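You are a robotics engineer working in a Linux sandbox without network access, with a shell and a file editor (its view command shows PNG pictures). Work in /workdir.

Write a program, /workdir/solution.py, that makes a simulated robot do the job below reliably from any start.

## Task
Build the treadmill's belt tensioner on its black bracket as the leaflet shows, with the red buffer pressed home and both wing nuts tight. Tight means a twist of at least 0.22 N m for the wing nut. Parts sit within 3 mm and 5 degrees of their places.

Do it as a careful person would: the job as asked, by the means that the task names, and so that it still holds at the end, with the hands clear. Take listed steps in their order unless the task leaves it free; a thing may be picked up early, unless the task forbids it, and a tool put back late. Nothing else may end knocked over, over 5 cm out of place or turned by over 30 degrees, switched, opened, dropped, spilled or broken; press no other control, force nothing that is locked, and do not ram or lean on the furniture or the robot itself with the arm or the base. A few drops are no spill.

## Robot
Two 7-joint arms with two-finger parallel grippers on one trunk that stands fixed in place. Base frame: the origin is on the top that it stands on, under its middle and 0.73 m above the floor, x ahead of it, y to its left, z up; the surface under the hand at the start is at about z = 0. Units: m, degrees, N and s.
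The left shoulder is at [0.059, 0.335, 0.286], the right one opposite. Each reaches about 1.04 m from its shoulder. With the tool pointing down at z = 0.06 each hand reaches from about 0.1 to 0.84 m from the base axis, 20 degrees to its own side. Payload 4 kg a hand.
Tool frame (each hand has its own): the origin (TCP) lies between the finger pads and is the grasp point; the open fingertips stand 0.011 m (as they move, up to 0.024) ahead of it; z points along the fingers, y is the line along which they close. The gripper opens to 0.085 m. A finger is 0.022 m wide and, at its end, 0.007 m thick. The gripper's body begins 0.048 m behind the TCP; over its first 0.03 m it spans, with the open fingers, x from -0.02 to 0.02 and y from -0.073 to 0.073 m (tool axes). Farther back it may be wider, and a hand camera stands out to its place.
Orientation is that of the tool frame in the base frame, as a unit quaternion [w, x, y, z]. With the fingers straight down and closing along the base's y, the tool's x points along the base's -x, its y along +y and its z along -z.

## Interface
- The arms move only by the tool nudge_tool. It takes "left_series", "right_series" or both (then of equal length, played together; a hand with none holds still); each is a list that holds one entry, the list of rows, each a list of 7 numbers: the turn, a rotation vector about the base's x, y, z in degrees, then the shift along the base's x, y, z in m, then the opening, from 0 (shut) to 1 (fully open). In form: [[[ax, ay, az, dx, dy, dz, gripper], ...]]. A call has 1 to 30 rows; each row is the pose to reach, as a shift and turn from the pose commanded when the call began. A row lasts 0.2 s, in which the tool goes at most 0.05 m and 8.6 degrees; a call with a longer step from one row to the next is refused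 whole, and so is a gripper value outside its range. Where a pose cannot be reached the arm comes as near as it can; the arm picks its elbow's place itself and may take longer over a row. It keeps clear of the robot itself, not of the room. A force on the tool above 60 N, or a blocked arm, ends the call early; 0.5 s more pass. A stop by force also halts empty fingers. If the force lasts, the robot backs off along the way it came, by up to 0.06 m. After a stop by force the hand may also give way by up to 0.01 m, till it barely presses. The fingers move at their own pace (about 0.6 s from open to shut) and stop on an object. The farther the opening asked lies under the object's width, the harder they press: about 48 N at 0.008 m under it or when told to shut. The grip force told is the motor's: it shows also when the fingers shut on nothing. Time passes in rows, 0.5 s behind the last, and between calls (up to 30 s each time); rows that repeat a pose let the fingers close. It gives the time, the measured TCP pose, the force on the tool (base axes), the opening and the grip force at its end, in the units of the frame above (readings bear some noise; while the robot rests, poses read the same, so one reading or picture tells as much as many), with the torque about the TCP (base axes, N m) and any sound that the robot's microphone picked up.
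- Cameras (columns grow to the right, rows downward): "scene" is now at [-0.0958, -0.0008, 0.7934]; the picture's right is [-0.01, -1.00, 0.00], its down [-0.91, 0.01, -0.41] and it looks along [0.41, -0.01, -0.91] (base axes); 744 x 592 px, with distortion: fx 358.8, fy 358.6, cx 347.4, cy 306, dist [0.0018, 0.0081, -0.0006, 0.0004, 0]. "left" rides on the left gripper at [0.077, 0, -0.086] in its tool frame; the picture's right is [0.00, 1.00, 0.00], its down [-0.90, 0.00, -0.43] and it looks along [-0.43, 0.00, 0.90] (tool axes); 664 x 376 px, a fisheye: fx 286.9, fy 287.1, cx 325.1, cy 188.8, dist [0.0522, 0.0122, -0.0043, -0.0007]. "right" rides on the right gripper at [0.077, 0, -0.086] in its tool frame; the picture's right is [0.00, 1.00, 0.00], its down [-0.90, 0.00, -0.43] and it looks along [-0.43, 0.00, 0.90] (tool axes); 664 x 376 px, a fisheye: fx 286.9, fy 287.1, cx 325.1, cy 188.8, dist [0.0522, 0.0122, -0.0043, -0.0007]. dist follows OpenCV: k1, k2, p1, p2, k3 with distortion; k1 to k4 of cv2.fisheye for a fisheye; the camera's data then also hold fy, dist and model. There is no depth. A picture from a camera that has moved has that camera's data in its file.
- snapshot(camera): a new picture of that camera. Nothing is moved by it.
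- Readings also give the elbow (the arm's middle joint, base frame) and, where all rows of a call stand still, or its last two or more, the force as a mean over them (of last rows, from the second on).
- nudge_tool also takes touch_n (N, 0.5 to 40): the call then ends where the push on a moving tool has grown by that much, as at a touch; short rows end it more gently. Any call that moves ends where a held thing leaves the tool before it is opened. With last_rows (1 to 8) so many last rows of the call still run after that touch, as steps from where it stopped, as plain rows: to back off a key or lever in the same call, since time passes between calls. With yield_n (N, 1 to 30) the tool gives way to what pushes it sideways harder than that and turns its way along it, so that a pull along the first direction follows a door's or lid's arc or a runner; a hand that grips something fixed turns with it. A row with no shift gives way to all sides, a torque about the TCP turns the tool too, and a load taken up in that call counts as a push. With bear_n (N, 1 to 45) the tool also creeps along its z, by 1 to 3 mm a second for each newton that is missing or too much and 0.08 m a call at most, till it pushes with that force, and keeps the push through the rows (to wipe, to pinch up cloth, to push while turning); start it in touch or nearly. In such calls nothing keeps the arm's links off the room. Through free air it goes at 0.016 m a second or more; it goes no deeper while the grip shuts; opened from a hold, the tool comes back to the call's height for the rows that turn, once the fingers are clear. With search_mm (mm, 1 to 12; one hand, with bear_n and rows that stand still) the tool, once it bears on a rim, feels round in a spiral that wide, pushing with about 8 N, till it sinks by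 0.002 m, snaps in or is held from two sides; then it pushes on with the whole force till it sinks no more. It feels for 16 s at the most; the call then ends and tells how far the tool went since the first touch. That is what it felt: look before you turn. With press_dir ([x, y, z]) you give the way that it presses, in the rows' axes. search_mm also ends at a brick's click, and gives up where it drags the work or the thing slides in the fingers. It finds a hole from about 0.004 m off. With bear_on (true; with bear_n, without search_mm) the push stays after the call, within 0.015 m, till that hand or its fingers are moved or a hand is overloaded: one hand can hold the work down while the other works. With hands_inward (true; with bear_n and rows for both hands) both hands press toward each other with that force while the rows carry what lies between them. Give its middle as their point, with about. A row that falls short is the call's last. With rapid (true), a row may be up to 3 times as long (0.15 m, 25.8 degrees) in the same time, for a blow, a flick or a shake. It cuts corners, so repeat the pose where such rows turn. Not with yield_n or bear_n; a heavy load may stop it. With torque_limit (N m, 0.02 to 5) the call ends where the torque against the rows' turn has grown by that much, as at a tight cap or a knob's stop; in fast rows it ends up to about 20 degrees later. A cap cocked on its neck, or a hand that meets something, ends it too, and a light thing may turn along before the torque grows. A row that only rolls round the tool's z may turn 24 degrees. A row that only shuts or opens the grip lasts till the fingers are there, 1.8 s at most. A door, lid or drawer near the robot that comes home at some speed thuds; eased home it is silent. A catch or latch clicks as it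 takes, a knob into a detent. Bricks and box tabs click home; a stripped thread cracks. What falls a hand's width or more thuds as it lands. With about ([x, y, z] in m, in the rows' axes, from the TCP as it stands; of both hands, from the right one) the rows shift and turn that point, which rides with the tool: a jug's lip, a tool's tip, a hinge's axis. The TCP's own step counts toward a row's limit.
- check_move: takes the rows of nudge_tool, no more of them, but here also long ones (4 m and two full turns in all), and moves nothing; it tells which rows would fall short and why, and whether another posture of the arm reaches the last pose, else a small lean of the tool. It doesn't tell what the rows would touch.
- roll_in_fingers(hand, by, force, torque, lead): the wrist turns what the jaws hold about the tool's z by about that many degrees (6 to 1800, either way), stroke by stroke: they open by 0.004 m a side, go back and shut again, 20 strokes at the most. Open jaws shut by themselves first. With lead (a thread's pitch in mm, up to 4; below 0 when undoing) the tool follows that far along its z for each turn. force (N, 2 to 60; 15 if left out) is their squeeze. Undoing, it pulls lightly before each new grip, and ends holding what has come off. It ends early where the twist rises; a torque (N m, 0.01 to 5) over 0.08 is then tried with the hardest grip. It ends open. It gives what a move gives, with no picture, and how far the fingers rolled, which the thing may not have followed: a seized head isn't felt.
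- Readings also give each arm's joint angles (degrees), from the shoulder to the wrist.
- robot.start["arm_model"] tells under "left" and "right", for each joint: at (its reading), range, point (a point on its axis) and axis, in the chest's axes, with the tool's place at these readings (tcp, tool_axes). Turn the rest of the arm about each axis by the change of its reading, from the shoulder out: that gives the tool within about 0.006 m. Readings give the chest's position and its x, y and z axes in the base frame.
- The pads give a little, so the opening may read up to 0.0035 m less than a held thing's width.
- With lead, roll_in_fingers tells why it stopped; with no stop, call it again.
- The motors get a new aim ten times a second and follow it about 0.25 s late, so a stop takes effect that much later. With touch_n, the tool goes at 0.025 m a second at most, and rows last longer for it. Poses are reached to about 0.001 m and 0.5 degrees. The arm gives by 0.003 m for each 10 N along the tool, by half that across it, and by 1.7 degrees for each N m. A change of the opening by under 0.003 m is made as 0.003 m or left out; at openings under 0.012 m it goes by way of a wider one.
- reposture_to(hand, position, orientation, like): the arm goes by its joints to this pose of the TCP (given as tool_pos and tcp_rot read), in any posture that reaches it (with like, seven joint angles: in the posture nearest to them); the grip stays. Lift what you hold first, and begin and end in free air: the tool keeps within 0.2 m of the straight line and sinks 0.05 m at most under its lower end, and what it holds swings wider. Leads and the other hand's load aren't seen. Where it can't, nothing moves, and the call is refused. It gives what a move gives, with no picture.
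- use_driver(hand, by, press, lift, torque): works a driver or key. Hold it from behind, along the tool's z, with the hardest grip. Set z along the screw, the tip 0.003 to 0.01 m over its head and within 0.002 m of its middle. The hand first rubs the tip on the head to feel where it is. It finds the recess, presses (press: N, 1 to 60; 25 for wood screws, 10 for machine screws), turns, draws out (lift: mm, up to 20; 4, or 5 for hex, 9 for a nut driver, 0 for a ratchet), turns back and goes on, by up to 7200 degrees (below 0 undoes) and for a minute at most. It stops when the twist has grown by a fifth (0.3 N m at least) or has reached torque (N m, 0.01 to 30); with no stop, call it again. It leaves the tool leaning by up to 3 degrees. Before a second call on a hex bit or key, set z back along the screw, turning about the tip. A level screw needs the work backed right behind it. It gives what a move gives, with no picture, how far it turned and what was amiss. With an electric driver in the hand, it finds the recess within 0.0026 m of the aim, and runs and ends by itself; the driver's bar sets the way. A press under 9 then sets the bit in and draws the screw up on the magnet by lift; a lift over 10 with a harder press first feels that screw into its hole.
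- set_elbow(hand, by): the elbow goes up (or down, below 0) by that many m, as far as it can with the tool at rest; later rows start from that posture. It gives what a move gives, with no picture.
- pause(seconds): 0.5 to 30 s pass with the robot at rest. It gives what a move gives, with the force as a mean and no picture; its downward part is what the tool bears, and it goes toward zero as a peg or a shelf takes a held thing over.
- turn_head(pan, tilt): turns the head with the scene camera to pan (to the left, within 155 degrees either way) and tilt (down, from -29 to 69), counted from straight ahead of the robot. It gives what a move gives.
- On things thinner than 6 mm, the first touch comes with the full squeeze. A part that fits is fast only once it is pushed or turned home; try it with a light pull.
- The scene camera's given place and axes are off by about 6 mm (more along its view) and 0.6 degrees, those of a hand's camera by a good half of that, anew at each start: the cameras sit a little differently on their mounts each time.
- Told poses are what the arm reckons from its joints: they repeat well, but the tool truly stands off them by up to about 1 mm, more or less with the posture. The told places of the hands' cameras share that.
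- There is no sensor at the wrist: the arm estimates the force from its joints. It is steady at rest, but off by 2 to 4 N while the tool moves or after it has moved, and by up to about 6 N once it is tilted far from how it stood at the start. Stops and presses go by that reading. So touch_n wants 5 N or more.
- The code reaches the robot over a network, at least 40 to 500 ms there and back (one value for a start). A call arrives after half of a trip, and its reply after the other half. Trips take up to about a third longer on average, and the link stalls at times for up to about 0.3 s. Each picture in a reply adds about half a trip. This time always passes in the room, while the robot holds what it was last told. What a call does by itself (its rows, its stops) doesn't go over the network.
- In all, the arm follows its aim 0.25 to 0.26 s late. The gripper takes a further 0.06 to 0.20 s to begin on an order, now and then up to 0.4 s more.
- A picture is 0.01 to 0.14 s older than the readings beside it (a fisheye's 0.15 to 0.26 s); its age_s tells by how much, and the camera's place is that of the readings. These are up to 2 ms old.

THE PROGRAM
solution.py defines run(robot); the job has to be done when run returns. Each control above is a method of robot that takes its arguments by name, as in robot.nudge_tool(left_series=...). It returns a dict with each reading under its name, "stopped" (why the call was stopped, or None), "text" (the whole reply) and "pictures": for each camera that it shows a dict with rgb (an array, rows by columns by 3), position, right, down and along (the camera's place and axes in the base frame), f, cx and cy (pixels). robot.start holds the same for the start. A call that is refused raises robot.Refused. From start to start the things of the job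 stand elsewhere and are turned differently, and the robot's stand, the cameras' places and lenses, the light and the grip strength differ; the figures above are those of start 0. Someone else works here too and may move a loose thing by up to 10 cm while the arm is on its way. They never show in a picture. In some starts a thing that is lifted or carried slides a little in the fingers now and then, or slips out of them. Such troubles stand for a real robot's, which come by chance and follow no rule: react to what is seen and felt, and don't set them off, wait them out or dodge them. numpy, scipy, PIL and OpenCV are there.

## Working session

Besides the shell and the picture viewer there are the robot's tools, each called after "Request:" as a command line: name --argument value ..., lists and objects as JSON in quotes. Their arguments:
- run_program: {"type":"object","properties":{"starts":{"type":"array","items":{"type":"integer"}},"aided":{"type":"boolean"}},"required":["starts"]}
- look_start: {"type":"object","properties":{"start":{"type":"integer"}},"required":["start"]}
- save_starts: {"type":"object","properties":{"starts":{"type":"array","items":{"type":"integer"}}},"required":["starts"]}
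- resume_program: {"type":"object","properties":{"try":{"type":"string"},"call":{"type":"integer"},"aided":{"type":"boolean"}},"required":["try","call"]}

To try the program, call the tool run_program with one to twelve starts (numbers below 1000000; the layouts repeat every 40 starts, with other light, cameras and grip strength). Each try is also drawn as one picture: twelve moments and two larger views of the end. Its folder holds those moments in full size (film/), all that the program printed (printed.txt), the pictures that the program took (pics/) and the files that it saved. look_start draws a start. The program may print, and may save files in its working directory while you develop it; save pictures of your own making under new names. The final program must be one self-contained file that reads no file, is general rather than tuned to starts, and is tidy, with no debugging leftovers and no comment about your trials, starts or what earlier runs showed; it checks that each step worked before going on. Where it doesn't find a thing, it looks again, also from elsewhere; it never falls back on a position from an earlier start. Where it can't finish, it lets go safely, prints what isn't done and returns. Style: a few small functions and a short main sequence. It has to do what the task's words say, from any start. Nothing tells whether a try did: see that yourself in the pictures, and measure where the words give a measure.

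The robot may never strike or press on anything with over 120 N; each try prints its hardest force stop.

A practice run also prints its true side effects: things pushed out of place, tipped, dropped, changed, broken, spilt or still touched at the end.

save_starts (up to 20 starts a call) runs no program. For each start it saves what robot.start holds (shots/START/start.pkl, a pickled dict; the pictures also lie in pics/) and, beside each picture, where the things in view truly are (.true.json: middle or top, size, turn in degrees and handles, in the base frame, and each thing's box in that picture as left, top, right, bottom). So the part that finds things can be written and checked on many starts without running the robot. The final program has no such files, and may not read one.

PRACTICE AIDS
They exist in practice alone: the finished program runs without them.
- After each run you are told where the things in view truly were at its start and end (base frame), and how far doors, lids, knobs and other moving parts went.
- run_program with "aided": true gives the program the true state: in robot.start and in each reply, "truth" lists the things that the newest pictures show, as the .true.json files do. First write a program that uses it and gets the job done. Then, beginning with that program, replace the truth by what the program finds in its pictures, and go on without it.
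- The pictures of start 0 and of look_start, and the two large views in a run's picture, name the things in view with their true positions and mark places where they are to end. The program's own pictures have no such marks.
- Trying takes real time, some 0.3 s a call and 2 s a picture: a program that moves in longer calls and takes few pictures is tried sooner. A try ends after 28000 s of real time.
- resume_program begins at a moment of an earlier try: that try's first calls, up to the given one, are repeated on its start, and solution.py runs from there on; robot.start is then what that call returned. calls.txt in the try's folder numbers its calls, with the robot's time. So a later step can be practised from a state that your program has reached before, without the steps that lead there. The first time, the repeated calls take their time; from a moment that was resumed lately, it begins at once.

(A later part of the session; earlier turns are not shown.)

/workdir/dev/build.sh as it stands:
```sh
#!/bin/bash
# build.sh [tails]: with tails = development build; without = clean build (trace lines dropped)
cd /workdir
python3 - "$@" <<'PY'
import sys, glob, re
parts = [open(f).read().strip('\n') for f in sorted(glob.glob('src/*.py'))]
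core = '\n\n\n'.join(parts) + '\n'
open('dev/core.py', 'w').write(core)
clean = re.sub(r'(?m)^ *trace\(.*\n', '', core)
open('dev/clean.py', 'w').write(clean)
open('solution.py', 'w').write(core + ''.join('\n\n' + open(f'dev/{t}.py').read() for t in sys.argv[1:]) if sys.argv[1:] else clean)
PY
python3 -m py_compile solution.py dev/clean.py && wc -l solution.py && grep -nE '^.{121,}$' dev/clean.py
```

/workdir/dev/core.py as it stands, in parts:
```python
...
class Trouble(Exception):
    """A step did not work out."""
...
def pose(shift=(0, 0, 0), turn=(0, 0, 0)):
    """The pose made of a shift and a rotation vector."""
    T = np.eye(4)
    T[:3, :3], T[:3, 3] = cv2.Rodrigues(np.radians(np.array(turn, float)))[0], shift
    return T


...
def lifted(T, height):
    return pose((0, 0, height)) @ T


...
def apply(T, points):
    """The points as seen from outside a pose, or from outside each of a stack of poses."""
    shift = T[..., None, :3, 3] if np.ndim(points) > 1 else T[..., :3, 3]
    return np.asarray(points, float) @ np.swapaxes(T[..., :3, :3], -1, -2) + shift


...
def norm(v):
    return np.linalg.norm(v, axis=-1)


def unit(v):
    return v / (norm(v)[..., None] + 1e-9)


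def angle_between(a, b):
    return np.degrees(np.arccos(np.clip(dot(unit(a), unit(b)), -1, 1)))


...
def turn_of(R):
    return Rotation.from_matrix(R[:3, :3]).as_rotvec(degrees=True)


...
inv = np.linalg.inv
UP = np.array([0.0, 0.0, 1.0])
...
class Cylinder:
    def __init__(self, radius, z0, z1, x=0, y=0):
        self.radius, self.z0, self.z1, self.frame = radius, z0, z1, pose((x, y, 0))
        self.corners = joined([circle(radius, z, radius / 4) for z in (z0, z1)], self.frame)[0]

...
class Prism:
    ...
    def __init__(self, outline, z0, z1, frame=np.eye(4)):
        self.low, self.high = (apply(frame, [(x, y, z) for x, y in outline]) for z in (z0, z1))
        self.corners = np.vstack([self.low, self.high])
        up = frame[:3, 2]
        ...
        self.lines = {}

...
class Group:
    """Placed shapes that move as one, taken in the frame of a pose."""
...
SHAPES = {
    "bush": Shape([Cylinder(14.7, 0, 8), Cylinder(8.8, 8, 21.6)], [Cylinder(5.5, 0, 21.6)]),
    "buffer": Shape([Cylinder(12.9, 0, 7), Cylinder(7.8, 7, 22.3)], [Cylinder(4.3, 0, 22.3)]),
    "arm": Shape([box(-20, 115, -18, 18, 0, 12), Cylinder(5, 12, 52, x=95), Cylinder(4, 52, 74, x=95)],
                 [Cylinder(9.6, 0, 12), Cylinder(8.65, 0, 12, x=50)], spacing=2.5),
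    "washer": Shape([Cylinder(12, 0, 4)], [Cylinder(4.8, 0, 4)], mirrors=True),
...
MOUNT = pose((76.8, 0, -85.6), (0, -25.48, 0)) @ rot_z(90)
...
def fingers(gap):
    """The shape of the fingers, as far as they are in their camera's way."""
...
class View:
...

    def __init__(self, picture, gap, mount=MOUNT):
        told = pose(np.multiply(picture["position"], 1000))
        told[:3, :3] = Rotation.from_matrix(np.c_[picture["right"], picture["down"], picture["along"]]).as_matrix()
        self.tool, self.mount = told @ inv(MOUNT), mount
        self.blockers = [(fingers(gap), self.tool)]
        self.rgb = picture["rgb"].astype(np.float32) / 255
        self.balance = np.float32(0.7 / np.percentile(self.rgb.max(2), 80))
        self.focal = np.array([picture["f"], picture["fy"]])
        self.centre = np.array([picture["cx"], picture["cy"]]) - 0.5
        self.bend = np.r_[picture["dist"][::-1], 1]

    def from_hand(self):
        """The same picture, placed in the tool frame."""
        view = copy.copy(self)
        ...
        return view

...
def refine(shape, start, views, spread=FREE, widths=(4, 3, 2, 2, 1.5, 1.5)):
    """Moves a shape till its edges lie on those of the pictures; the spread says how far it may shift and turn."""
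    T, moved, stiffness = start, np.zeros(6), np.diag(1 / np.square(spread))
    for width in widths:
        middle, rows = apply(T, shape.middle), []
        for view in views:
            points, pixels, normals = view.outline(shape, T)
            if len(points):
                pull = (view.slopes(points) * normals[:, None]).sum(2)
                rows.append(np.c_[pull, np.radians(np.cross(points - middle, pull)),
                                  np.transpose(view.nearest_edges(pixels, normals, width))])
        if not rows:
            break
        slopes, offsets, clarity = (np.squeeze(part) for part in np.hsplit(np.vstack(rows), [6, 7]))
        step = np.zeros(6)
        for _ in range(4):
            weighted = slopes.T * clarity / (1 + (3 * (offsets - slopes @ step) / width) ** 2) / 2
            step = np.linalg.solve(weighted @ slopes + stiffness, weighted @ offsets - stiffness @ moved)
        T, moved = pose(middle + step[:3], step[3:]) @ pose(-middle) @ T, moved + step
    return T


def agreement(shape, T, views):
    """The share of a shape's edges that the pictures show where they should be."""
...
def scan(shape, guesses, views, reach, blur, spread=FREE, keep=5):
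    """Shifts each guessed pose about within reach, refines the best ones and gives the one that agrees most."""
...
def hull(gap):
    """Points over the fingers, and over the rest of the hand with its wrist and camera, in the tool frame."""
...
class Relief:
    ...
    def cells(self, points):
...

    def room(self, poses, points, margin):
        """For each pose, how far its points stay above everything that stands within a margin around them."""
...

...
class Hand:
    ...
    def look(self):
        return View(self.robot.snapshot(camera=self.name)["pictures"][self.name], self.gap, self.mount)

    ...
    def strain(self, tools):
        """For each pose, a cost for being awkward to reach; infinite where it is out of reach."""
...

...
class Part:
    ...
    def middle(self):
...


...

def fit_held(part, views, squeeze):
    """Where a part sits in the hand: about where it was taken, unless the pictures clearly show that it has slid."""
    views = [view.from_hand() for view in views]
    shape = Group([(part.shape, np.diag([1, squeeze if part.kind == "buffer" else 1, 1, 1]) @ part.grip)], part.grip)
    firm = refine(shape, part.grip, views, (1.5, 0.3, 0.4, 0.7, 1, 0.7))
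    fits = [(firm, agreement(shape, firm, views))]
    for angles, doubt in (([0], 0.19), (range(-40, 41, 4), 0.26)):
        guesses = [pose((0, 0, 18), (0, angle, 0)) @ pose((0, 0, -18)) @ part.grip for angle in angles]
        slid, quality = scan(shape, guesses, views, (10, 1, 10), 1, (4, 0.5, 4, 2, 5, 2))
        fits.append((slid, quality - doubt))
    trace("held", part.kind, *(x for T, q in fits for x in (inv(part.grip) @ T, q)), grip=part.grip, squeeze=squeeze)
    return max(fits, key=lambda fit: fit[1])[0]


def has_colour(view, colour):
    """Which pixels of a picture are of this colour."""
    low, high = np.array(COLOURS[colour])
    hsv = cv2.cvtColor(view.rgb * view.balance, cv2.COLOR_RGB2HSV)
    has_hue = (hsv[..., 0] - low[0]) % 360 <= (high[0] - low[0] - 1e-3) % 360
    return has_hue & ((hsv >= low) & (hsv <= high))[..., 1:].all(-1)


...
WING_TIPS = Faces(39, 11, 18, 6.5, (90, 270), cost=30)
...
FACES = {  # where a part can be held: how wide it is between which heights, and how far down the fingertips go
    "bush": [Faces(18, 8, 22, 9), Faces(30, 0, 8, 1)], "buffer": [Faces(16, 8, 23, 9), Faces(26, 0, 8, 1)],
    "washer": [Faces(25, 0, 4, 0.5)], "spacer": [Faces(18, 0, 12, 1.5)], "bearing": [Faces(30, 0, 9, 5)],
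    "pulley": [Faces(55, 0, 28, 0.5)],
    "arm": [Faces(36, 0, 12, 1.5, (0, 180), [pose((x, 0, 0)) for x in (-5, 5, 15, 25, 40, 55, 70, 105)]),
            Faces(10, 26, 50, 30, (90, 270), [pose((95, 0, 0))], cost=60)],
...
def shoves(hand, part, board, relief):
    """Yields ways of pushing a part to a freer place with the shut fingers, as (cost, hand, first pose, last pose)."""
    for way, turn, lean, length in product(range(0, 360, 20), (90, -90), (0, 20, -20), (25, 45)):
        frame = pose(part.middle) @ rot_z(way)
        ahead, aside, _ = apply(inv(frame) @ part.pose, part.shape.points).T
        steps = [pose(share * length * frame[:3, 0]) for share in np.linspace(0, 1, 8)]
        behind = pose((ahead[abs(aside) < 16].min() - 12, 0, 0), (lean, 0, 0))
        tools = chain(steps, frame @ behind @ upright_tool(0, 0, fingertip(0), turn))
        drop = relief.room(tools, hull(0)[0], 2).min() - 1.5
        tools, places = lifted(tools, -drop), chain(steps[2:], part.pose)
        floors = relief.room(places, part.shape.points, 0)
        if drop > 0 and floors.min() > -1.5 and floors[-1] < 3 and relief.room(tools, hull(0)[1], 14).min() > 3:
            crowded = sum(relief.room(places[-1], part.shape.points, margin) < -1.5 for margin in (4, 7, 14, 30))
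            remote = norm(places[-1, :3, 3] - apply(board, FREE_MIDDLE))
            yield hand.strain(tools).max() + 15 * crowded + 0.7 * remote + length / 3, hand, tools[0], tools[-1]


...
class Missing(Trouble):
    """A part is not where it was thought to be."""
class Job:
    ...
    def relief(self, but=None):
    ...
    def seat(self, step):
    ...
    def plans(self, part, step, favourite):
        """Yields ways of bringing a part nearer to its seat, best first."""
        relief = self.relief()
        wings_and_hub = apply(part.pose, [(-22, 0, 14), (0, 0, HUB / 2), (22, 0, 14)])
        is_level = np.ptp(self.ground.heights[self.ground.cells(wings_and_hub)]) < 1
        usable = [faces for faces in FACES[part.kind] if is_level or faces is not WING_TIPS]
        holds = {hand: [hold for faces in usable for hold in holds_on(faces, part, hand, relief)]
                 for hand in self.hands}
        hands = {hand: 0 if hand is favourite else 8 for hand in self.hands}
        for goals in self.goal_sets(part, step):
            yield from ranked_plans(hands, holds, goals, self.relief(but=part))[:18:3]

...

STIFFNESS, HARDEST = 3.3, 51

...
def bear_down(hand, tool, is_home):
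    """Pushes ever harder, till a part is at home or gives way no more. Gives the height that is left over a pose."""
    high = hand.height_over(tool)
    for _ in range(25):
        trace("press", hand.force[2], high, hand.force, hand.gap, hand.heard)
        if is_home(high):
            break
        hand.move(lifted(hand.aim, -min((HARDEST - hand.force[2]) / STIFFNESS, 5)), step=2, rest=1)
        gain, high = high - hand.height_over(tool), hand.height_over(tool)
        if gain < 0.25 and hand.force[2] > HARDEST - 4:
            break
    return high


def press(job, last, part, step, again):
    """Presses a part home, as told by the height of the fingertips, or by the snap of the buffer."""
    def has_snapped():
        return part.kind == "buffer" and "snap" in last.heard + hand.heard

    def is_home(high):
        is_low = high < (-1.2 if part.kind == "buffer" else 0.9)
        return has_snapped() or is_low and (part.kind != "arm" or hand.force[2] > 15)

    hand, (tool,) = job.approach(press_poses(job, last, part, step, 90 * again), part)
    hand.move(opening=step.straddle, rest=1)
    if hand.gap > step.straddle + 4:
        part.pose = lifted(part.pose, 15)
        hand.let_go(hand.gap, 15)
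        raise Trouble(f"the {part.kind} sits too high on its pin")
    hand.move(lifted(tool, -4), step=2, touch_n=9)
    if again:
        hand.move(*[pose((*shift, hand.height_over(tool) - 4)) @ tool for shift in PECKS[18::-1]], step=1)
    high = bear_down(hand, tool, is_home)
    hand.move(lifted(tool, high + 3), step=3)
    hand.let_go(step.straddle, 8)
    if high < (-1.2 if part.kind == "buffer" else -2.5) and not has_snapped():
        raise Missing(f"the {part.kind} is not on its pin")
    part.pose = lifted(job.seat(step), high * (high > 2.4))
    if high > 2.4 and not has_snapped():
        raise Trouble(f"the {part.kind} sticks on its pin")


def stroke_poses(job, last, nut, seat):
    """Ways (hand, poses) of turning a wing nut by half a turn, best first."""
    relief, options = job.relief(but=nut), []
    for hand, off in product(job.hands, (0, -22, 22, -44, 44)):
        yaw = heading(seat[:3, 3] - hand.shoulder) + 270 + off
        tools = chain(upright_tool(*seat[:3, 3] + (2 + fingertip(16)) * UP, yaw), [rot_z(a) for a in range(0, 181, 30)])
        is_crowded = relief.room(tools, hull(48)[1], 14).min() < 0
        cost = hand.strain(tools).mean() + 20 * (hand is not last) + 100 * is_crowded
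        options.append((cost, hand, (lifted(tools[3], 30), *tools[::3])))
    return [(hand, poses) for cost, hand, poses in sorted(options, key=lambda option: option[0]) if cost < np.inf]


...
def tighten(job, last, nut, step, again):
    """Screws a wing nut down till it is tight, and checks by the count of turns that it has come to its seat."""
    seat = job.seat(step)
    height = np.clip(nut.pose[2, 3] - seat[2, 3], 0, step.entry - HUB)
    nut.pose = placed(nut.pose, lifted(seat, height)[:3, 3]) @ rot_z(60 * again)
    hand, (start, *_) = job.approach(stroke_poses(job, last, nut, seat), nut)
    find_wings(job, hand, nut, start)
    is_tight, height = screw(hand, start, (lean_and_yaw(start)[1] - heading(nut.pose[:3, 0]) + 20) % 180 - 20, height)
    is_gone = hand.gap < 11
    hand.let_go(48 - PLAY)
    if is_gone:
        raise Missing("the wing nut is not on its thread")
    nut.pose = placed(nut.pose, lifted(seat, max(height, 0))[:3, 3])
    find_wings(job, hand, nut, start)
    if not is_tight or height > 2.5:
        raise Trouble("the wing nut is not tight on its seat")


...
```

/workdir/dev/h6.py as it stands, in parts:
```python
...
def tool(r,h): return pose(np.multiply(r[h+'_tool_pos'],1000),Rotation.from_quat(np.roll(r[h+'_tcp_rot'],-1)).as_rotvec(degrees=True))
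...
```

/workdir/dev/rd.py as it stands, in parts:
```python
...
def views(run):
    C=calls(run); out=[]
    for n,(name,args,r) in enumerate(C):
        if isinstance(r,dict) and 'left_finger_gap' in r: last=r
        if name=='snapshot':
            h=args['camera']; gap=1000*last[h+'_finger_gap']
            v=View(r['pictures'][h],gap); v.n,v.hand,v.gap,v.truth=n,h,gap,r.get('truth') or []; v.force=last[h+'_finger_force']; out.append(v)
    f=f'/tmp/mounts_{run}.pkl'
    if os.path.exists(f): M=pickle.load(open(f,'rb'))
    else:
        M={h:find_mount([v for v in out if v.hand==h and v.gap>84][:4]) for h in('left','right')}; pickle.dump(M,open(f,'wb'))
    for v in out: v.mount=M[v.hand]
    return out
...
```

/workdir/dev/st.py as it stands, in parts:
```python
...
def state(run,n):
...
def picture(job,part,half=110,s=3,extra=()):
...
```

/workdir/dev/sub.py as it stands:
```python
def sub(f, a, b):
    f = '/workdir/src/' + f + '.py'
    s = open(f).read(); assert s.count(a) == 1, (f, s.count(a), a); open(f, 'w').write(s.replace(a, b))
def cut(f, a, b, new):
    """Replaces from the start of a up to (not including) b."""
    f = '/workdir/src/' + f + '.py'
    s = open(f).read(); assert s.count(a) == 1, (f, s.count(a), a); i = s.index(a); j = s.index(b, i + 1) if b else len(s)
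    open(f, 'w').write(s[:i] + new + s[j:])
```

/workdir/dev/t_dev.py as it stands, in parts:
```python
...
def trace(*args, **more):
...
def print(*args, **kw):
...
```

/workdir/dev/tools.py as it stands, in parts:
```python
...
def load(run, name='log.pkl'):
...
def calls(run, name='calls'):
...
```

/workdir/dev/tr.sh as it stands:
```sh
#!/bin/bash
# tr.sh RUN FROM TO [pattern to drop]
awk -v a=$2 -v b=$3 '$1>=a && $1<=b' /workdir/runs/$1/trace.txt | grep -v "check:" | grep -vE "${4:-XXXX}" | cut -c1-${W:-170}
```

```bash
cd /workdir && cp -r src bak/src_ctx10a && cd dev && cat > p1.py <<'E'
from sub import *
sub('e_fit', "        slopes, offsets, clarity = (np.squeeze(part) for part in np.hsplit(np.vstack(rows), [6, 7]))\n        step = np.zeros(6)\n",
 "        rows, step = np.vstack(rows), np.zeros(6)\n        slopes, (offsets, clarity) = rows[:, :6], rows[:, 6:].T\n")
sub('d_view', '''    def __init__(self, picture, gap, mount=MOUNT):
        told = pose(np.multiply(picture["position"], 1000))
        told[:3, :3] = Rotation.from_matrix(np.c_[picture["right"], picture["down"], picture["along"]]).as_matrix()
        self.tool, self.mount = told @ inv(MOUNT), mount
        self.blockers = [(fingers(gap), self.tool)]
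''', '''    def __init__(self, picture, tool, mount, gap):
        self.tool, self.mount, self.blockers = tool, mount, [(fingers(gap), tool)]
''')
sub('g_hand', '["pictures"][self.name], self.gap, self.mount)', '["pictures"][self.name], self.pose, self.mount, self.gap)')
E
python3 p1.py && cat >> tools.py <<'E'
def told_tool(r, h): return pose(np.multiply(r[h + '_tool_pos'], 1000), Rotation.from_quat(np.roll(r[h + '_tcp_rot'], -1)).as_rotvec(degrees=True))
def View(picture, gap, mount=MOUNT, tool=None):
    told = pose(np.multiply(picture["position"], 1000))
    told[:3, :3] = Rotation.from_matrix(np.c_[picture["right"], picture["down"], picture["along"]]).as_matrix()
    return core.View(picture, told @ inv(MOUNT) if tool is None else tool, mount, gap)
E
sed -i "s/v=View(r\['pictures'\]\[h\],gap); v.n/v=View(r['pictures'][h],gap,tool=told_tool(last,h)); v.n/" rd.py && ./build.sh t_log t_dev && cat > h7.py <<'E'
"""Variants of the held fit, offline."""
from tools import *
R=pickle.load(open('/tmp/held.pkl','rb')); out=[]
half=int(sys.argv[1])
for i,r in enumerate(R):
    if i%2!=half: continue
    kind,g=r['kind'],r['grip']; vs=[]
    for v in r['views']:
        v=v.from_hand(); v.rgb=v.rgb.astype(np.float32)/255; vs.append(v)
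    down=-r['views'][-1].tool[2,:3]; d=unit(down*(1,0,1))
    shape=Group([(SHAPES[kind],np.diag([1,r['squeeze'] if kind=='buffer' else 1,1,1])@g)],g)
    F={}
    T=refine(shape,g,vs,(1.5,.3,.4,.7,1,.7)); F['firm']=T,agreement(shape,T,vs)
    F['grav']=scan(shape,[pose(k*d)@g for k in range(-8,11,2)],vs,(1,1,1),1,(1.5,.3,1,1,2,1),keep=3)
    F['piv']=scan(shape,[pose((0,0,18),(0,a,0))@pose((0,0,-18))@g for a in range(-40,41,4)],vs,(3,1,8),1,(2,.5,3,2,5,2),keep=3)
    out.append(dict(run=r['run'],n=r['n'],kind=kind,grip=g,true=r['true'],down=down,old=r['fits'],F=F))
pickle.dump(out,open(f'/tmp/h7_{half}.pkl','wb'))
E
export OMP_NUM_THREADS=1; time (timeout 570 ./py h7.py 0 & timeout 570 ./py h7.py 1; wait)
```

```text
1649 solution.py
python3.13: can't open file '/workdir/dev/h7.py': [Errno 2] No such file or directory
python3.13: can't open file '/workdir/dev/h7.py': [Errno 2] No such file or directory
real	0m0.043s
user	0m0.034s
sys	0m0.019s
```

```bash
cd /workdir/dev && echo 'true' >> build.sh; cat > h7.py <<'E'
"""Variants of the held fit, offline."""
from tools import *
R=pickle.load(open('/tmp/held.pkl','rb')); out=[]
half=int(sys.argv[1])
R=R[half::2]
for i,r in enumerate(R):
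    kind,g=r['kind'],r['grip']; vs=[]
    for v in r['views']:
        v=v.from_hand(); v.rgb=v.rgb.astype(np.float32)/255; vs.append(v)
    down=-r['views'][-1].tool[2,:3]; d=unit(down*(1,0,1))
    shape=Group([(SHAPES[kind],np.diag([1,r['squeeze'] if kind=='buffer' else 1,1,1])@g)],g)
    F={}
    T=refine(shape,g,vs,(1.5,.3,.4,.7,1,.7)); F['firm']=T,agreement(shape,T,vs)
    F['grav']=scan(shape,[pose(k*d)@g for k in range(-8,11,2)],vs,(1,1,1),1,(1.5,.3,1,1,2,1),keep=3)
    F['piv']=scan(shape,[pose((0,0,18),(0,a,0))@pose((0,0,-18))@g for a in range(-40,41,4)],vs,(3,1,8),1,(2,.5,3,2,5,2),keep=3)
    out.append(dict(run=r['run'],n=r['n'],kind=kind,grip=g,true=r['true'],down=down,old=r['fits'],F=F))
pickle.dump(out,open(f'/tmp/h7_{half}.pkl','wb'))
E
export OMP_NUM_THREADS=1; time (timeout 570 ./py h7.py 0 & sleep 20; timeout 550 ./py h7.py 1; wait)
```

```text
real	3m44.573s
user	6m25.484s
sys	0m12.923s
```

```bash
cd /workdir/dev && cat > h8.py <<'E'
from tools import *
R=sum((pickle.load(open(f'/tmp/h7_{k}.pkl','rb')) for k in (0,1)),[]); R.sort(key=lambda r:(r['run'],r['n']))
def e(r,T):
    v=apply(T,SHAPES[r['kind']].middle)-r['true']; z=v@r['down']; return norm(v-z*r['down']),z
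for r in R:
    F=r['F']; q=F['firm'][1]; f=r['old']; k=int(np.argmax(f[1::2])); old=r['grip']@f[2*k]
    lat,z=e(r,F['firm'][0])
    if lat>2.8 or abs(z)>2.6 or F['grav'][1]-q>.1 or F['piv'][1]-q>.17 or k:
        print(r['run'][1:3],r['run'][9:].ljust(3),str(r['n']).ljust(4),r['kind'].ljust(7),f"lean {angle_between(r['down'],UP):2.0f} firm {lat:.1f},{z:4.1f} q {q:.2f} | grav {e(r,F['grav'][0])[0]:.1f},{e(r,F['grav'][0])[1]:4.1f} +{F['grav'][1]-q:.2f} | piv {e(r,F['piv'][0])[0]:.1f},{e(r,F['piv'][0])[1]:4.1f} +{F['piv'][1]-q:.2f} {norm(turn_of(F['piv'][0]@inv(r['grip']))):.0f}d | old{k} {e(r,old)[0]:.1f},{e(r,old)[1]:.1f}")
E
./py h8.py
```

```text
21 123 48   bush    lean 10 firm 0.7, 0.1 q 0.67 | grav 0.9, 1.7 +0.11 | piv 1.5, 2.4 +0.13 2d | old0 0.7,0.1
21 125 165  arm     lean  1 firm 1.8, 1.3 q 0.74 | grav 1.0, 1.6 +0.11 | piv 1.0, 1.5 +0.11 1d | old0 1.8,1.3
21 125 670  bearing lean  1 firm 0.6, 0.4 q 0.59 | grav 0.5, 2.1 +0.19 | piv 0.4, 1.4 +0.21 9d | old1 0.7,2.5
21 125 891  guide   lean 30 firm 1.6, 0.4 q 0.79 | grav 0.7, 0.8 +0.11 | piv 0.6, 1.0 +0.11 0d | old0 1.6,0.4
21 126 141  arm     lean  0 firm 0.6,-0.1 q 0.67 | grav 0.5, 0.7 +0.17 | piv 0.6, 0.8 +0.17 1d | old0 0.6,-0.1
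21 127 347  spacer  lean 10 firm 0.6,-0.1 q 0.73 | grav 1.1, 1.5 +0.13 | piv 2.5, 2.8 +0.15 1d | old0 0.6,-0.1
21 127 665  guide   lean 60 firm 0.4,-2.5 q 0.65 | grav 0.5, 0.3 +0.28 | piv 0.6, 0.4 +0.28 0d | old1 0.6,0.6
21 128 449  spacer  lean  0 firm 1.6, 0.3 q 0.60 | grav 1.8, 4.0 +0.11 | piv 2.5, 5.2 +0.14 1d | old0 1.6,0.3
21 132 437  bearing lean  1 firm 0.8, 0.9 q 0.67 | grav 1.0, 1.8 +0.20 | piv 0.7, 1.3 +0.21 7d | old1 0.9,1.7
21 135 231  arm     lean  0 firm 0.7,-0.8 q 0.76 | grav 0.8, 0.9 +0.12 | piv 0.9, 1.1 +0.12 2d | old0 0.7,-0.8
21 135 571  bearing lean  0 firm 1.6, 0.7 q 0.70 | grav 1.7, 1.3 +0.19 | piv 1.5, 1.1 +0.20 7d | old1 1.9,1.7
21 136 48   bush    lean 10 firm 1.2, 0.1 q 0.64 | grav 0.5, 2.2 +0.12 | piv 1.4, 3.1 +0.16 2d | old0 1.2,0.1
21 136 529  bearing lean  0 firm 2.0,-1.6 q 0.38 | grav 1.6, 2.9 +0.40 | piv 0.9, 2.0 +0.41 5d | old1 1.1,2.3
21 136 574  bearing lean  4 firm 2.2, 2.3 q 0.54 | grav 3.5, 5.6 +0.17 | piv 3.4, 5.6 +0.19 7d | old0 2.2,2.3
21 136 666  nut     lean 12 firm 3.1,-0.0 q 0.45 | grav 3.5, 2.4 +0.01 | piv 6.3, 4.0 +0.02 1d | old0 3.1,-0.0
21 136 842  guide   lean 20 firm 1.1,-0.3 q 0.68 | grav 0.6, 2.3 +0.22 | piv 0.4, 2.9 +0.22 1d | old1 0.6,2.9
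22 162 149  arm     lean  0 firm 1.2,-1.3 q 0.63 | grav 0.9, 1.2 +0.24 | piv 1.1, 1.4 +0.24 1d | old1 1.1,1.5
22 170 325  spacer  lean  0 firm 0.4, 0.1 q 0.63 | grav 1.3, 2.6 +0.10 | piv 2.3, 4.2 +0.13 2d | old0 0.4,0.1
22 174 365  spacer  lean 46 firm 1.4,-1.7 q 0.66 | grav 1.2, 1.4 +0.13 | piv 1.5, 4.7 +0.17 2d | old0 1.4,-1.7
22 184 799  guide   lean  0 firm 0.9,-7.8 q 0.32 | grav 1.1, 0.7 +0.56 | piv 0.7,-11.1 +0.07 9d | old2 1.0,0.6
22 188 845  nut     lean  0 firm 3.6, 0.7 q 0.56 | grav 2.9,-2.1 +0.15 | piv 1.6,-1.4 +0.19 6d | old0 3.6,0.7
24 128 336  spacer  lean  0 firm 2.2, 0.5 q 0.47 | grav 1.2, 1.1 +0.12 | piv 2.8, 5.2 +0.24 0d | old1 4.0,6.7
24 225 353  spacer  lean  0 firm 0.3,-0.0 q 0.60 | grav 2.0, 3.4 +0.13 | piv 2.8, 4.6 +0.15 2d | old0 0.3,-0.0
24 226 540  nut     lean  5 firm 3.5, 0.3 q 0.29 | grav 2.7,-2.6 +0.07 | piv 3.3, 0.2 +0.09 6d | old0 3.5,0.3
25 202 746  guide   lean 60 firm 0.6, 0.4 q 0.77 | grav 1.0, 1.8 +0.15 | piv 1.1, 2.0 +0.15 1d | old0 0.6,0.4
25 220 128  arm     lean  0 firm 1.2,-0.4 q 0.70 | grav 1.1, 1.6 +0.12 | piv 1.1, 1.6 +0.11 2d | old0 1.2,-0.4
25 231 649  guide   lean 20 firm 0.4, 0.1 q 0.71 | grav 0.9, 1.2 +0.12 | piv 1.2, 1.5 +0.13 0d | old0 0.4,0.1
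25 232 154  arm     lean  0 firm 1.0,-0.4 q 0.66 | grav 1.2, 1.4 +0.15 | piv 1.5, 1.0 +0.11 0d | old0 1.0,-0.4
25 234 322  spacer  lean 10 firm 0.9,-1.0 q 0.59 | grav 1.6, 4.6 +0.18 | piv 2.0, 5.6 +0.20 2d | old1 2.5,6.6
25 235 92   buffer  lean  0 firm 6.3, 1.3 q 0.33 | grav 3.1, 0.7 +0.28 | piv 1.7, 3.0 +0.33 1d | old1 0.5,4.9
25 235 564  pulley  lean 14 firm 2.1,-4.7 q 0.58 | grav 1.7,-2.0 +0.15 | piv 1.7,-2.0 +0.15 3d | old0 2.1,-4.7
25 235 704  nut     lean 63 firm 2.2,-4.5 q 0.29 | grav 2.2, 0.3 +0.39 | piv 1.6,-1.1 +0.41 2d | old1 2.5,1.0
25 235 732  nut     lean  0 firm 5.8, 0.7 q 0.50 | grav 3.9,-2.8 +0.20 | piv 1.9, 0.1 +0.25 5d | old1 0.4,2.6
25 237 334  spacer  lean 33 firm 0.5,-2.5 q 0.62 | grav 0.5, 4.5 +0.18 | piv 0.6, 4.3 +0.19 2d | old0 0.5,-2.5
```

```bash
cd /workdir/dev && cat > p2.py <<'E'
from sub import *
cut('h_find', 'def fit_held(', 'def has_colour', '''def fit_held(part, views, squeeze):
    """Where a part sits in the hand: about where it was taken, unless the pictures clearly show that it has moved."""
    downward, views = -unit(views[-1].tool[2, :3] * (1, 0, 1)), [view.from_hand() for view in views]
    shape = Group([(part.shape, np.diag([1, squeeze if part.kind == "buffer" else 1, 1, 1]) @ part.grip)], part.grip)
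    firm = refine(shape, part.grip, views, (1.5, 0.3, 0.4, 0.7, 1, 0.7))
    slides = [pose(length * downward) @ part.grip for length in range(-8, 11, 2)]
    swings = [pose((0, 0, 18), (0, angle, 0)) @ pose((0, 0, -18)) @ part.grip for angle in range(-40, 41, 4)]
    poses, qualities = zip((firm, agreement(shape, firm, views)),
                           scan(shape, slides, views, (1, 1, 1), 1, (1.5, 0.3, 1, 1, 2, 1), keep=3),
                           scan(shape, swings, views, (3, 1, 8), 1, (2, 0.5, 3, 2, 5, 2), keep=3))
    trace("held", part.kind, *(x for T, q in zip(poses, qualities) for x in (inv(part.grip) @ T, q)), grip=part.grip, squeeze=squeeze)
    return poses[np.subtract(qualities, (0, 0.19, 0.28)).argmax()]


''')
E
python3 p2.py; W=170 ./tr.sh 025_start235 60 135; ./py e32.py 02 2>&1 | grep -i buffer | head -70
```

```text
60 136s peck 0.9,0.0 0.1,-0.6,0.2 -1.9,-2.5,-0.4 28.10 17.50
65 145s press 8.10 0.46 0.3,-3.6,8.1 13.20 
68 149s FITTED bush
68 149s fetch buffer
73 155s inspect right buffer <158.6,146.3,0.0 -0.0,-0.0,-14.7> <157.9,149.4,-0.0 0.0,-0.0,24.6> 0.79
75 162s plan right 5.47 16 lean 0.00 then 0.01 <251.6,57.3,16.6 0.0,-0.0,0.1>
76 162s before grip 0.9,0.7,-0.0 0.72
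78 165s down 0.1,-0.3,-0.7 -0.3,-1.5,0.2
79 167s grip 12.50 0.2,-1.3,1.2 True 0.2,-0.2,0.0
92 181s held buffer <0.5,0.7,-0.1 -0.0,0.1,-0.0> 0.33 <-2.6,-3.7,-3.7 2.5,-0.9,-0.1> 0.46 <-2.6,-3.7,-3.7 2.5,-0.9,-0.1> 0.39
92 181s base <0.1,0.8,-0.9 -0.0,-0.0,-0.5> 0.69
94 187s peck 0.0,0.0 -0.1,0.1,19.6 0.7,-0.1,1.3 15.50 18.50
96 190s peck 0.9,0.0 0.7,0.5,19.0 0.7,-1.0,1.1 15.50 18.50
98 193s peck 0.5,0.8 0.9,1.2,18.9 0.5,-1.4,1.4 14.90 18.50
100 196s peck -0.4,0.8 -0.8,0.8,18.8 0.2,-2.1,1.1 14.90 18.50
102 200s peck -0.9,0.0 -1.1,-0.4,18.5 1.3,-1.3,1.3 14.90 18.50
103 202s push -0.3,0.5,18.2 1.5,-0.7,1.6 14.90
108 213s press 1.50 4.28 -0.4,-1.7,1.5 0.00 
109 214s press 11.30 4.08 -1.9,-4.5,11.3 0.00 
110 216s press 22.30 3.88 -3.3,-7.4,22.3 0.00 
111 218s press 32.90 3.68 -5.0,-10.8,32.9 0.00 
112 220s press 40.30 3.58 -5.2,-10.8,40.3 0.00 
116 226s ! buffer: the buffer sticks on its pin
121 242s press 9.90 0.68 -1.6,-3.6,9.9 0.00 
122 244s press 20.60 0.68 -3.1,-6.5,20.6 0.00 
123 245s press 31.40 0.58 -4.3,-9.3,31.4 0.00 
124 247s press 42.70 0.58 -5.7,-12.1,42.7 0.00 
125 249s press 46.90 0.58 -6.1,-12.9,46.9 0.00 
129 256s FITTED buffer
129 256s fetch arm
buffer 1.8/28 0.6/39s | 2.1/25 1.1/31s | 1.7/23 0.8/29s | [5]1.8/29 0.7/39s | [5]1.4/28 0.1/38s | [5]1.7/26 0.7/34s | 2.1/26 1.2/34s | [3]1.8/25 1.6/34 | 1.9/18 1.1/26s | 1.6/17 0.5/30s | 1.1/2s | 1.3/2s | 2.0/22 1.1/32s | 1.6/3s | [2]1.7/21 0.7/29s | 2.2/14 1.1/25s | 1.8/4s | 2.6/28 1.9/36s | 1.2/1 | 1.7/33 0.6/40s | 1.7/26 0.8/35s | [6]2.3/22 1.2/31s | 2.1/31 1.2/41s | [4]2.0/37 1.2/46s | 2.5/21 1.6/30s | 2.4/26 1.3/37s | 1.0/1s | 1.9/4s | 2.0/33 1.0/42s | 2.2/26 1.4/34s | 2.5/25 1.5/32s | 2.5/16 1.2/27s | [5]2.1/22 1.2/29s | 1.8/35 0.6/42s | 1.6/32 0.9/40s | 2.2/22 1.0/32s | 2.0/32 1.1/39s | 1.8/26 0.8/36s | 1.8/0s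 | 2.0/34 1.1/40s | 1.9/24 0.7/35s | 2.0/1s | 1.2/3s | 1.2/2s | 1.4/2s | 1.3/-0s | 2.2/19 1.3/24s | [5]0.6/43 0.6/47 | 2.4/32 1.5/44s | [6]2.1/25 1.0/35s
```

```bash
cd /workdir/dev && cat e32.py; W=150 ./tr.sh 025_start235 690 920 peck | head -70
```

```text
from tools import *
import glob
from collections import defaultdict
D=defaultdict(list)
for f in sorted(glob.glob(f'/workdir/runs/{sys.argv[1]}*/trace.pkl')):
    run=f.split('/')[-2]; k=0; cur=[]; pecks=0
    for n,a,m in calls(run,'trace'):
        if a[0]=='peck': pecks+=1
        if a[0]=='press': cur.append(f'{a[-4]:.1f}/{a[-3][2]:.0f}'+('s' if 'snap' in a[-1] else ''))
        if a[0]=='stroke': cur.append((a[2],a[5][2],a[7],a[9]))
        if a[0]=='FITTED':
            if a[1]=='nut': cur=[f'n{len(cur)} h{cur[-1][2]:.1f} '+','.join(f'{c[0]:.0f}/{abs(c[1]):.1f}' for c in cur[-2:])+cur[-1][3]]
            D[k,a[1]].append((f'[{pecks}]' if pecks>1 else '')+' '.join(cur[-2:])); k+=1; cur=[]; pecks=0
for k in D: print(k[1],' | '.join(D[k]))
694 1308s inspect right nut <353.1,-274.6,17.0 13.3,120.6,120.6> <352.6,-273.9,17.0 -2.7,114.8,111.2> 0.63
696 1317s plan right 131.15 39 lean 0.00 then 55.00 <400.6,48.7,13.6 -1.1,47.2,145.2>
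697 1317s before grip -1.3,2.8,-0.0 0.56
699 1321s down -0.1,-0.6,-2.1 -0.5,-1.7,0.2
700 1323s grip 38.90 1.7,-4.2,4.1 True 1.2,-0.6,0.0
704 1330s held nut <0.2,0.1,-0.2 0.0,0.1,0.1> 0.29 <1.1,-2.5,-5.0 0.3,-2.3,-0.1> 0.50 <1.1,-2.1,-4.5 -1.4,-3.0,-0.7> 0.43
706 1334s laid -0.3,-0.5,0.4 -1.0,-3.7,-0.7
708 1338s fetch nut
713 1345s inspect right nut <400.4,69.4,13.0 -0.5,36.7,148.1> <400.7,69.1,9.0 0.0,-0.0,142.9> 0.68
715 1352s plan right 28.33 16 lean 0.00 then 0.01 <248.2,7.1,89.1 0.0,0.0,-122.4>
716 1352s before grip 1.3,-4.2,-0.0 0.63
718 1357s down 0.4,-0.5,-0.6 -0.1,-1.4,0.5
719 1358s grip 15.80 -0.1,-1.7,0.9 True 0.3,-0.6,-0.5
732 1374s held nut <-0.1,-0.0,0.0 0.2,-0.2,0.2> 0.50 <5.0,-0.0,-1.9 0.8,2.7,-0.2> 0.56 <4.5,-0.0,-1.7 0.8,4.6,-0.3> 0.50
732 1374s base <-3.5,1.5,-0.4 -0.0,-0.0,-0.1> 0.71
757 1415s nut <-3.3,-0.5,-0.0 0.0,-0.0,19.7> 0.33
761 1424s stroke 93.74 86.26 15.80 2.1,-1.7,3.0 0.5,-0.1,-0.0 0.9,-0.5,7.8 8.00 None 
765 1438s stroke 0.00 180.00 15.20 -0.4,-2.8,2.5 0.4,-0.1,-0.1 -0.6,-0.1,7.6 7.70 None 
770 1451s ! nut: the wing nut is not on its thread
796 1494s survey <251.8,104.2,17.0 0.0,-0.0,-89.9> guide [ 339. -188.   40.]
796 1494s fetch nut
796 1494s ! nut: no nut is to be seen
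824 1558s survey <251.8,104.2,17.0 0.0,-0.0,-89.9> guide [ 339. -188.   40.] nut [  78. -297.    4.]
824 1558s fetch nut
831 1580s inspect right nut <81.8,-289.0,-0.6 58.8,-11.2,-23.5> <84.8,-293.6,10.3 46.9,143.5,70.1> 0.25
831 1580s ! nut: the nut is no longer where it was
857 1619s survey <251.8,104.2,17.0 0.0,-0.0,-89.9> guide [ 339. -188.   40.] nut [201.  84.  22.]
857 1619s fetch nut
864 1654s inspect right nut <206.9,78.8,29.3 70.3,-135.2,-61.0> <208.0,80.7,29.9 57.4,-130.2,-74.0> 0.64
866 1662s shove right <197.0,115.6,42.7 179.3,15.7,-0.0> <201.4,91.0,42.7 179.3,15.7,-0.0>
869 1670s ! nut: the nut could not be taken as it lay
869 1670s fetch nut
874 1676s inspect right nut <211.7,60.0,29.1 57.4,-130.2,-74.0> <198.9,67.0,28.1 -31.7,155.2,69.3> 0.70
876 1686s shove right <213.9,101.0,42.7 46.6,173.9,-0.0> <191.4,62.0,42.7 46.6,173.9,-0.0>
879 1694s ! nut: the nut could not be taken as it lay
879 1694s fetch nut
884 1704s inspect right nut <178.4,31.5,27.9 -31.7,155.2,69.3> <170.2,51.4,-0.0 0.0,0.0,56.7> 0.63
886 1711s shove right <167.4,83.0,31.3 174.9,-15.3,30.8> <163.1,58.4,31.3 174.9,-15.3,30.8>
889 1719s ! nut: the nut could not be taken as it lay
889 1719s fetch nut
894 1725s inspect right nut <166.6,30.7,0.0 0.0,0.0,56.7> <166.9,39.0,-0.0 0.0,0.0,-150.8> 0.75
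894 1725s ! nut: the nut could not be taken as it lay
894 1725s fetch nut
899 1735s inspect right nut <166.9,39.0,0.0 0.0,0.0,-150.8> <166.9,39.1,-0.0 0.0,0.0,-150.1> 0.72
899 1735s ! nut: the nut could not be taken as it lay
899 1735s fetch nut
904 1744s inspect right nut <166.9,39.1,0.0 0.0,0.0,-150.1> <167.1,39.0,-0.0 0.0,0.0,29.0> 0.74
904 1744s ! nut: the nut could not be taken as it lay
904 1744s fetch nut
909 1754s inspect right nut <167.1,39.0,0.0 0.0,0.0,29.0> <166.9,39.0,-0.0 0.0,0.0,30.9> 0.73
909 1754s ! nut: the nut could not be taken as it lay
909 1754s fetch nut
914 1764s inspect right nut <166.9,39.0,0.0 0.0,0.0,30.9> <167.0,38.8,-0.0 -0.0,0.0,-149.8> 0.72
914 1764s ! nut: the nut could not be taken as it lay
916 1773s ! Not done: nut, guide
916 1773s end real 3225.91 cpu 220.29
```

```bash
cd /workdir/dev && ./build.sh t_log t_dev; cat st.py mc.py; export OMP_NUM_THREADS=1; ./py st.py 025_start235:899
```

```text
1649 solution.py
"""Rebuilds the job as it stood at a fetch of a logged run."""
from tools import *
def state(run,n):
    Tr=calls(run,'trace'); C=calls(run)
    i=max(k for k,(c,a,m) in enumerate(Tr) if a[0]=='fetch' and c<=n); m=Tr[i][2]
    class R: start=C[0][2]
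    job=Job(R); job.board=m['board']; job.ground=Relief([(s,job.board) for s in (BOARD,PLATE,BEHIND)],job.ground)
    job.fitted=[Part(k,T) for k,T in m['fitted']]; job.loose=[Part(k,T) for k,T in m['loose']]
    kind=Tr[i][1][1]; step=next(s for s in STEPS if s.kind==kind)
    a=next(a for c,a,_ in Tr[i:] if a[0]=='inspect')
    part=min((p for p in job.loose if p.kind==kind),key=lambda p:norm((p.pose-a[3])[:3,3])); part.pose=tidied(kind,a[4],[]) if kind!='guide' else a[4]
    return job,step,part
def picture(job,part,half=110,s=3,extra=()):
    h=job.relief().heights; x,y=(part.middle[:2]-Relief.corner).astype(int)
    im=cv2.applyColorMap(np.uint8(np.clip(np.sqrt(h[x-half:x+half,y-half:y+half])*28,0,255)),cv2.COLORMAP_TURBO)[::-1,::-1]
    im=cv2.resize(im.copy(),None,fx=s,fy=s,interpolation=cv2.INTER_NEAREST)
    for p in extra: cv2.circle(im,(int((half-(p[1]-part.middle[1]))*s),int((half-(p[0]-part.middle[0]))*s)),1,(255,255,255),-1)
    return im
if __name__=='__main__':
    ims=[]
    for a in sys.argv[1:]:
        run,n=a.split(':'); job,step,part=state(run,int(n)); relief=job.relief()
        print(a,part.kind,show(part.pose))
        holds={h:[x for f in FACES[part.kind] for x in holds_on(f,part,h,relief)] for h in job.hands}
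        print('  holds',{h.name:(len(holds[h]),sorted({(x.width,round(lean_of(part.pose@inv(x.grip)))) for x in holds[h]})[:6]) for h in holds})
        for goals in job.goal_sets(part,step):
            P=ranked_plans({h:0 for h in job.hands},holds,goals,job.relief(but=part))
            print('  ',len(goals.poses),len(P),[(round(c),h.name[0],round(lean_of(part.pose@inv(x.grip))),round(lean_of(g@inv(x.grip)))) for c,h,x,g in P[:3]],end=';')
        print(); im=picture(job,part,s=2); cv2.putText(im,a[9:],(3,15),0,.5,(255,255,255)); ims.append(im)
    grid(ims,4)
"""Planner on random resting places: mc.py FIRST LAST [kinds] | mc.py list n,n,n"""
from tools import *
import glob,os
RUNS=[os.path.basename(d) for d in sorted(glob.glob('/workdir/runs/02[24]_start*'))]
STATES=[(run,a[1],m) for run in RUNS for c,a,m in calls(run,'trace') if a[0]=='fetch']
STATES=[s for s in STATES if any(k==s[1] for k,_ in s[2]['loose'])]
with open('/workdir/runs/024_start125/calls.pkl','rb') as f: START=pickle.load(f)[2]
class R: start=START
REST={'bush':[rot_y(0),rot_y(113),rot_y(90),rot_y(180)],'buffer':[rot_y(0),rot_y(107),rot_y(107),rot_y(180)],'washer':[rot_y(0)],
 'arm':[rot_y(0),rot_y(0),rot_x(90),rot_x(-90)],'nut':[rot_y(0),rot_x(90)@rot_z(18),rot_x(90)@rot_z(-18),rot_x(123),rot_y(180)],
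 'spacer':[rot_y(0),rot_y(90)],'bearing':[rot_y(0),rot_y(0),rot_y(90)],'pulley':[rot_y(0),rot_y(90)],'guide':[rot_y(0),rot_y(90),rot_y(90),rot_x(90),rot_y(180)]}
FOOT=Shape([Cylinder(50,0,60),*(Cylinder(50,0,900,59,y) for y in (335,-335))])
LEAF=Shape([box(-365,68,256,450,-17,200)])
def sample(seed):
    g=np.random.default_rng(seed); run,kind,m=STATES[g.integers(len(STATES))]
    job=Job(R); job.board=m['board']; job.ground=Relief([(s,job.board) for s in (BOARD,PLATE,BEHIND)],job.ground)
    job.fitted=[Part(k,T) for k,T in m['fitted']]; job.loose=[Part(k,T) for k,T in m['loose']]
    step=job.steps_left()[0]; part=next(p for p in job.loose if p.kind==kind)
    real=Relief([(FOOT,np.eye(4)),(BOARD,job.board),(PLATE,job.board),(LEAF,job.board),*job.things(but=part)])
    a,b=part.middle[:2],job.seat(step)[:2,3]
    while True:
        turn=rot_z(g.uniform(0,360))@REST[kind][g.integers(len(REST[kind]))]
        def settle(xy):
            T=pose((*xy,0))@resting(part.shape,turn,0); z=-real.room([T],part.shape.points,0)[0]
            lv=min(LEVELS,key=lambda l:abs(l-z)); h=real.heights[real.cells(apply(T,part.shape.middle))]
            return (lifted(T,lv),lv) if abs(lv-z)<1 and abs(h-lv)<1 and xy[0]>-40 else (None,z)
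        xy=a+g.uniform(0,.7)*(b-a)+g.normal(0,35,2); T,lv=settle(xy)
        if T is None: continue
        if g.random()<.4 and kind not in('arm','guide'):
            d=unit(g.normal(size=2))
            for _ in range(int(g.uniform(10,70))):
                T2,z=settle(xy+2*d)
                if T2 is None and z>lv+1: break
                xy=xy+2*d
                if T2 is not None: T,lv=T2,z
        part.pose=T if kind=='guide' else tidied(kind,T,[])
        return job,step,part
def solve(job,step,part):
    log=''
    for it in range(7):
        plan=next((p for p in job.plans(part,step,None) if next(p[1].routes(part.pose@inv(p[2].grip),p[3]@inv(p[2].grip),job.relief(but=part)),None)),None)
        if plan:
            cost,hand,hold,goal=plan; log+=f' {hand.name[0]}{hold.width}:{lean_of(part.pose@inv(hold.grip)):.0f}>{lean_of(goal@inv(hold.grip)):.0f}'
            if norm((goal-job.seat(step))[:2,3])<1: return True,log
            tilt=angle_between(goal[:3,2],UP)
            part.pose=pose((*goal[:2,3],9),swing(goal[:3,2],UP))@placed(goal,(0,0,0)) if tilt<36 else goal
        else:
            relief=job.relief(but=part)
            ways=sorted((w for h in job.hands for w in shoves(h,part,job.board,relief) if w[0]<np.inf),key=lambda w:w[0])
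            if not ways: return False,log+' none'
            way=(ways[0][3]-ways[0][2])[:3,3]*(1,1,0); part.pose=pose(way-4*unit(way))@part.pose; log+=' shove'
            part.pose=lifted(part.pose,min(0,-relief.room([part.pose],part.shape.points,0)[0]))
    return False,log
if __name__=='__main__':
    for seed in map(int,sys.argv[2].split(',')) if sys.argv[1]=='list' else range(int(sys.argv[1]),int(sys.argv[2])):
        job,step,part=sample(seed); m=part.middle.round(); loc=apply(inv(job.board),m).round(); tilt=angle_between(part.pose[:3,2],UP); t=time.time()
        ok,log=solve(job,step,part)
        print(seed,'ok  ' if ok else 'FAIL',part.kind,f'tilt {tilt:.0f}',m,'board',loc[:2],log,f'{time.time()-t:.0f}s',flush=True)
025_start235:899 nut [167.12  38.97  -0.  ] tilt 0.0 az -46 yaw 29.0
  holds {'right': (2, [(39, 0)]), 'left': (1, [(39, 0)])}
   72 3 [(73, 'l', 0, 0), (74, 'r', 0, 0), (85, 'r', 0, 0)];   1800 3 [(60, 'l', 0, 0), (62, 'r', 0, 0), (73, 'r', 0, 0)];   72 3 [(73, 'l', 0, 0), (74, 'r', 0, 0), (85, 'r', 0, 0)];   2700 0 [];
```

```bash
cd /workdir/dev && cat > e50.py <<'E'
from tools import *
import glob
for f in sorted(glob.glob('/workdir/runs/02*/trace.pkl')):
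    run=f.split('/')[-2]; Tr=calls(run,'trace'); cur=[]
    for n,a,m in Tr:
        if a[0]=='press': cur.append((n,a[-4],a[-3][2],a[-1]))
        if a[0]=='FITTED':
            if a[1]=='buffer' and 'snap' not in cur[-1][3]:
                C=calls(run); print(run,[(c[0],round(c[1],1),round(c[2])) for c in cur],'fitted at',n,[(k,c[0],c[2].get('heard')) for k,c in enumerate(C) if isinstance(c[2],dict) and c[2].get('heard')][:4])
            cur=[]
E
./py e50.py
```

```text
021_start129 [(92, np.float64(2.3), 2), (93, np.float64(2.0), 17), (94, np.float64(1.8), 25), (95, np.float64(1.6), 34)] fitted at 98 [(96, 'nudge_tool', 'snap')]
022_start183 [(105, np.float64(1.2), 1)] fitted at 108 [(97, 'nudge_tool', 'snap')]
025_start235 [(108, np.float64(4.3), 2), (109, np.float64(4.1), 11), (110, np.float64(3.9), 22), (111, np.float64(3.7), 33), (112, np.float64(3.6), 40), (121, np.float64(0.7), 10), (122, np.float64(0.7), 21), (123, np.float64(0.6), 31), (124, np.float64(0.6), 43), (125, np.float64(0.6), 47)] fitted at 129 []
```

```bash
cd /workdir/dev && cat > p3.py <<'E'
from sub import *
cut('m_fasten', '    def has_snapped():', '    hand, (tool,) = job.approach', '''    def is_home(high):
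        if part.kind == "buffer":
            return "snap" in last.heard + hand.heard
        return high < 0.9 and (part.kind != "arm" or hand.force[2] > 15)

''')
cut('m_fasten', '    if high < (-1.2 if part.kind == "buffer" else -2.5)', 'def stroke_poses', '''    is_done = is_home(high) if part.kind == "buffer" else abs(high) < SLACK
    part.pose = lifted(job.seat(step), 0 if is_done else high)
    if not is_done and (high < -SLACK or again and part.kind == "buffer"):
        raise Missing(f"the {part.kind} is not on its pin")
    if not is_done:
        raise Trouble(f"the {part.kind} sticks on its pin")


''')
sub('m_fasten', 'STIFFNESS, HARDEST = 3.3, 51', 'STIFFNESS, HARDEST, SLACK = 3.3, 51, 2.4  # N for each mm that the arm gives, N, mm')
sub('m_fasten', '        if is_home(high):\n            break', '        if is_home(high) or high < -SLACK:\n            break')
sub('m_fasten', 'height > 2.5:', 'height > SLACK:')
sub('j_table', '''        is_level = np.ptp(self.ground.heights[self.ground.cells(wings_and_hub)]) < 1
        usable = [faces for faces in FACES[part.kind] if is_level or faces is not WING_TIPS]
''', '''        is_steady = part.pose[2, 2] > 0.9 or np.ptp(self.ground.heights[self.ground.cells(wings_and_hub)]) < 1
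        usable = [faces for faces in FACES[part.kind] if is_steady or faces is not WING_TIPS]
''')
sub('i_plan', '''    for way, turn, lean, length in product(range(0, 360, 20)''', '''    highest = max(0, apply(part.pose, part.shape.corners)[:, 2].max() - part.middle[2] - 6)
    for way, turn, lean, length in product(range(0, 360, 20)''')
sub('i_plan', '''        if drop > 0 and floors.min() > -1.5 and floors[-1] < 3 and relief.room(tools, hull(0)[1], 14).min() > 3:
''', '''        is_clear = floors.min() > -1.5 and floors[-1] < 3 and relief.room(tools, hull(0)[1], 14).min() > 3
        if is_clear and drop > -highest:
''')
sub('i_plan', '''            yield hand.strain(tools).max() + 15 * crowded + 0.7 * remote + length / 3, hand, tools[0], tools[-1]
''', '''            cost = hand.strain(tools).max() + 15 * crowded + 0.7 * remote + length / 3 + 100 * (drop < 0)
            yield cost, hand, tools[0], tools[-1]
''')
E
python3 p3.py && ./build.sh t_log t_dev && cat > e51.py <<'E'
from st import *
job,step,part=state('025_start235',899); relief=job.relief(but=part)
print(next(job.plans(part,step,None))[0])
part.pose = lifted(part.pose, -max(relief.room([part.pose], part.shape.points, 0)[0], -5))
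W=sorted((w for h in job.hands for w in shoves(h,part,job.board,relief) if w[0]<np.inf),key=lambda w:w[0])
print(len(W),[(round(w[0]),w[2][:3,3].round(),(w[3]-w[2])[:3,3].round()) for w in W[:3]])
E
export OMP_NUM_THREADS=1; ./py e51.py; ./py smoke.py 63 | tail -3; ./py smoke.py 77 | tail -3
```

```text
1651 solution.py
81.2220528761899
8 [(294, array([171.,  19.,  35.]), array([-4., 25.,  0.])), (295, array([171.,  19.,  35.]), array([-4., 25.,  0.])), (296, array([172.,  64.,  35.]), array([ -4., -25.,   0.]))]
fitted 12
fitted 12
```

```bash
cd /workdir && cp -r src bak/src_ctx10b
```

```text
(no output)
```

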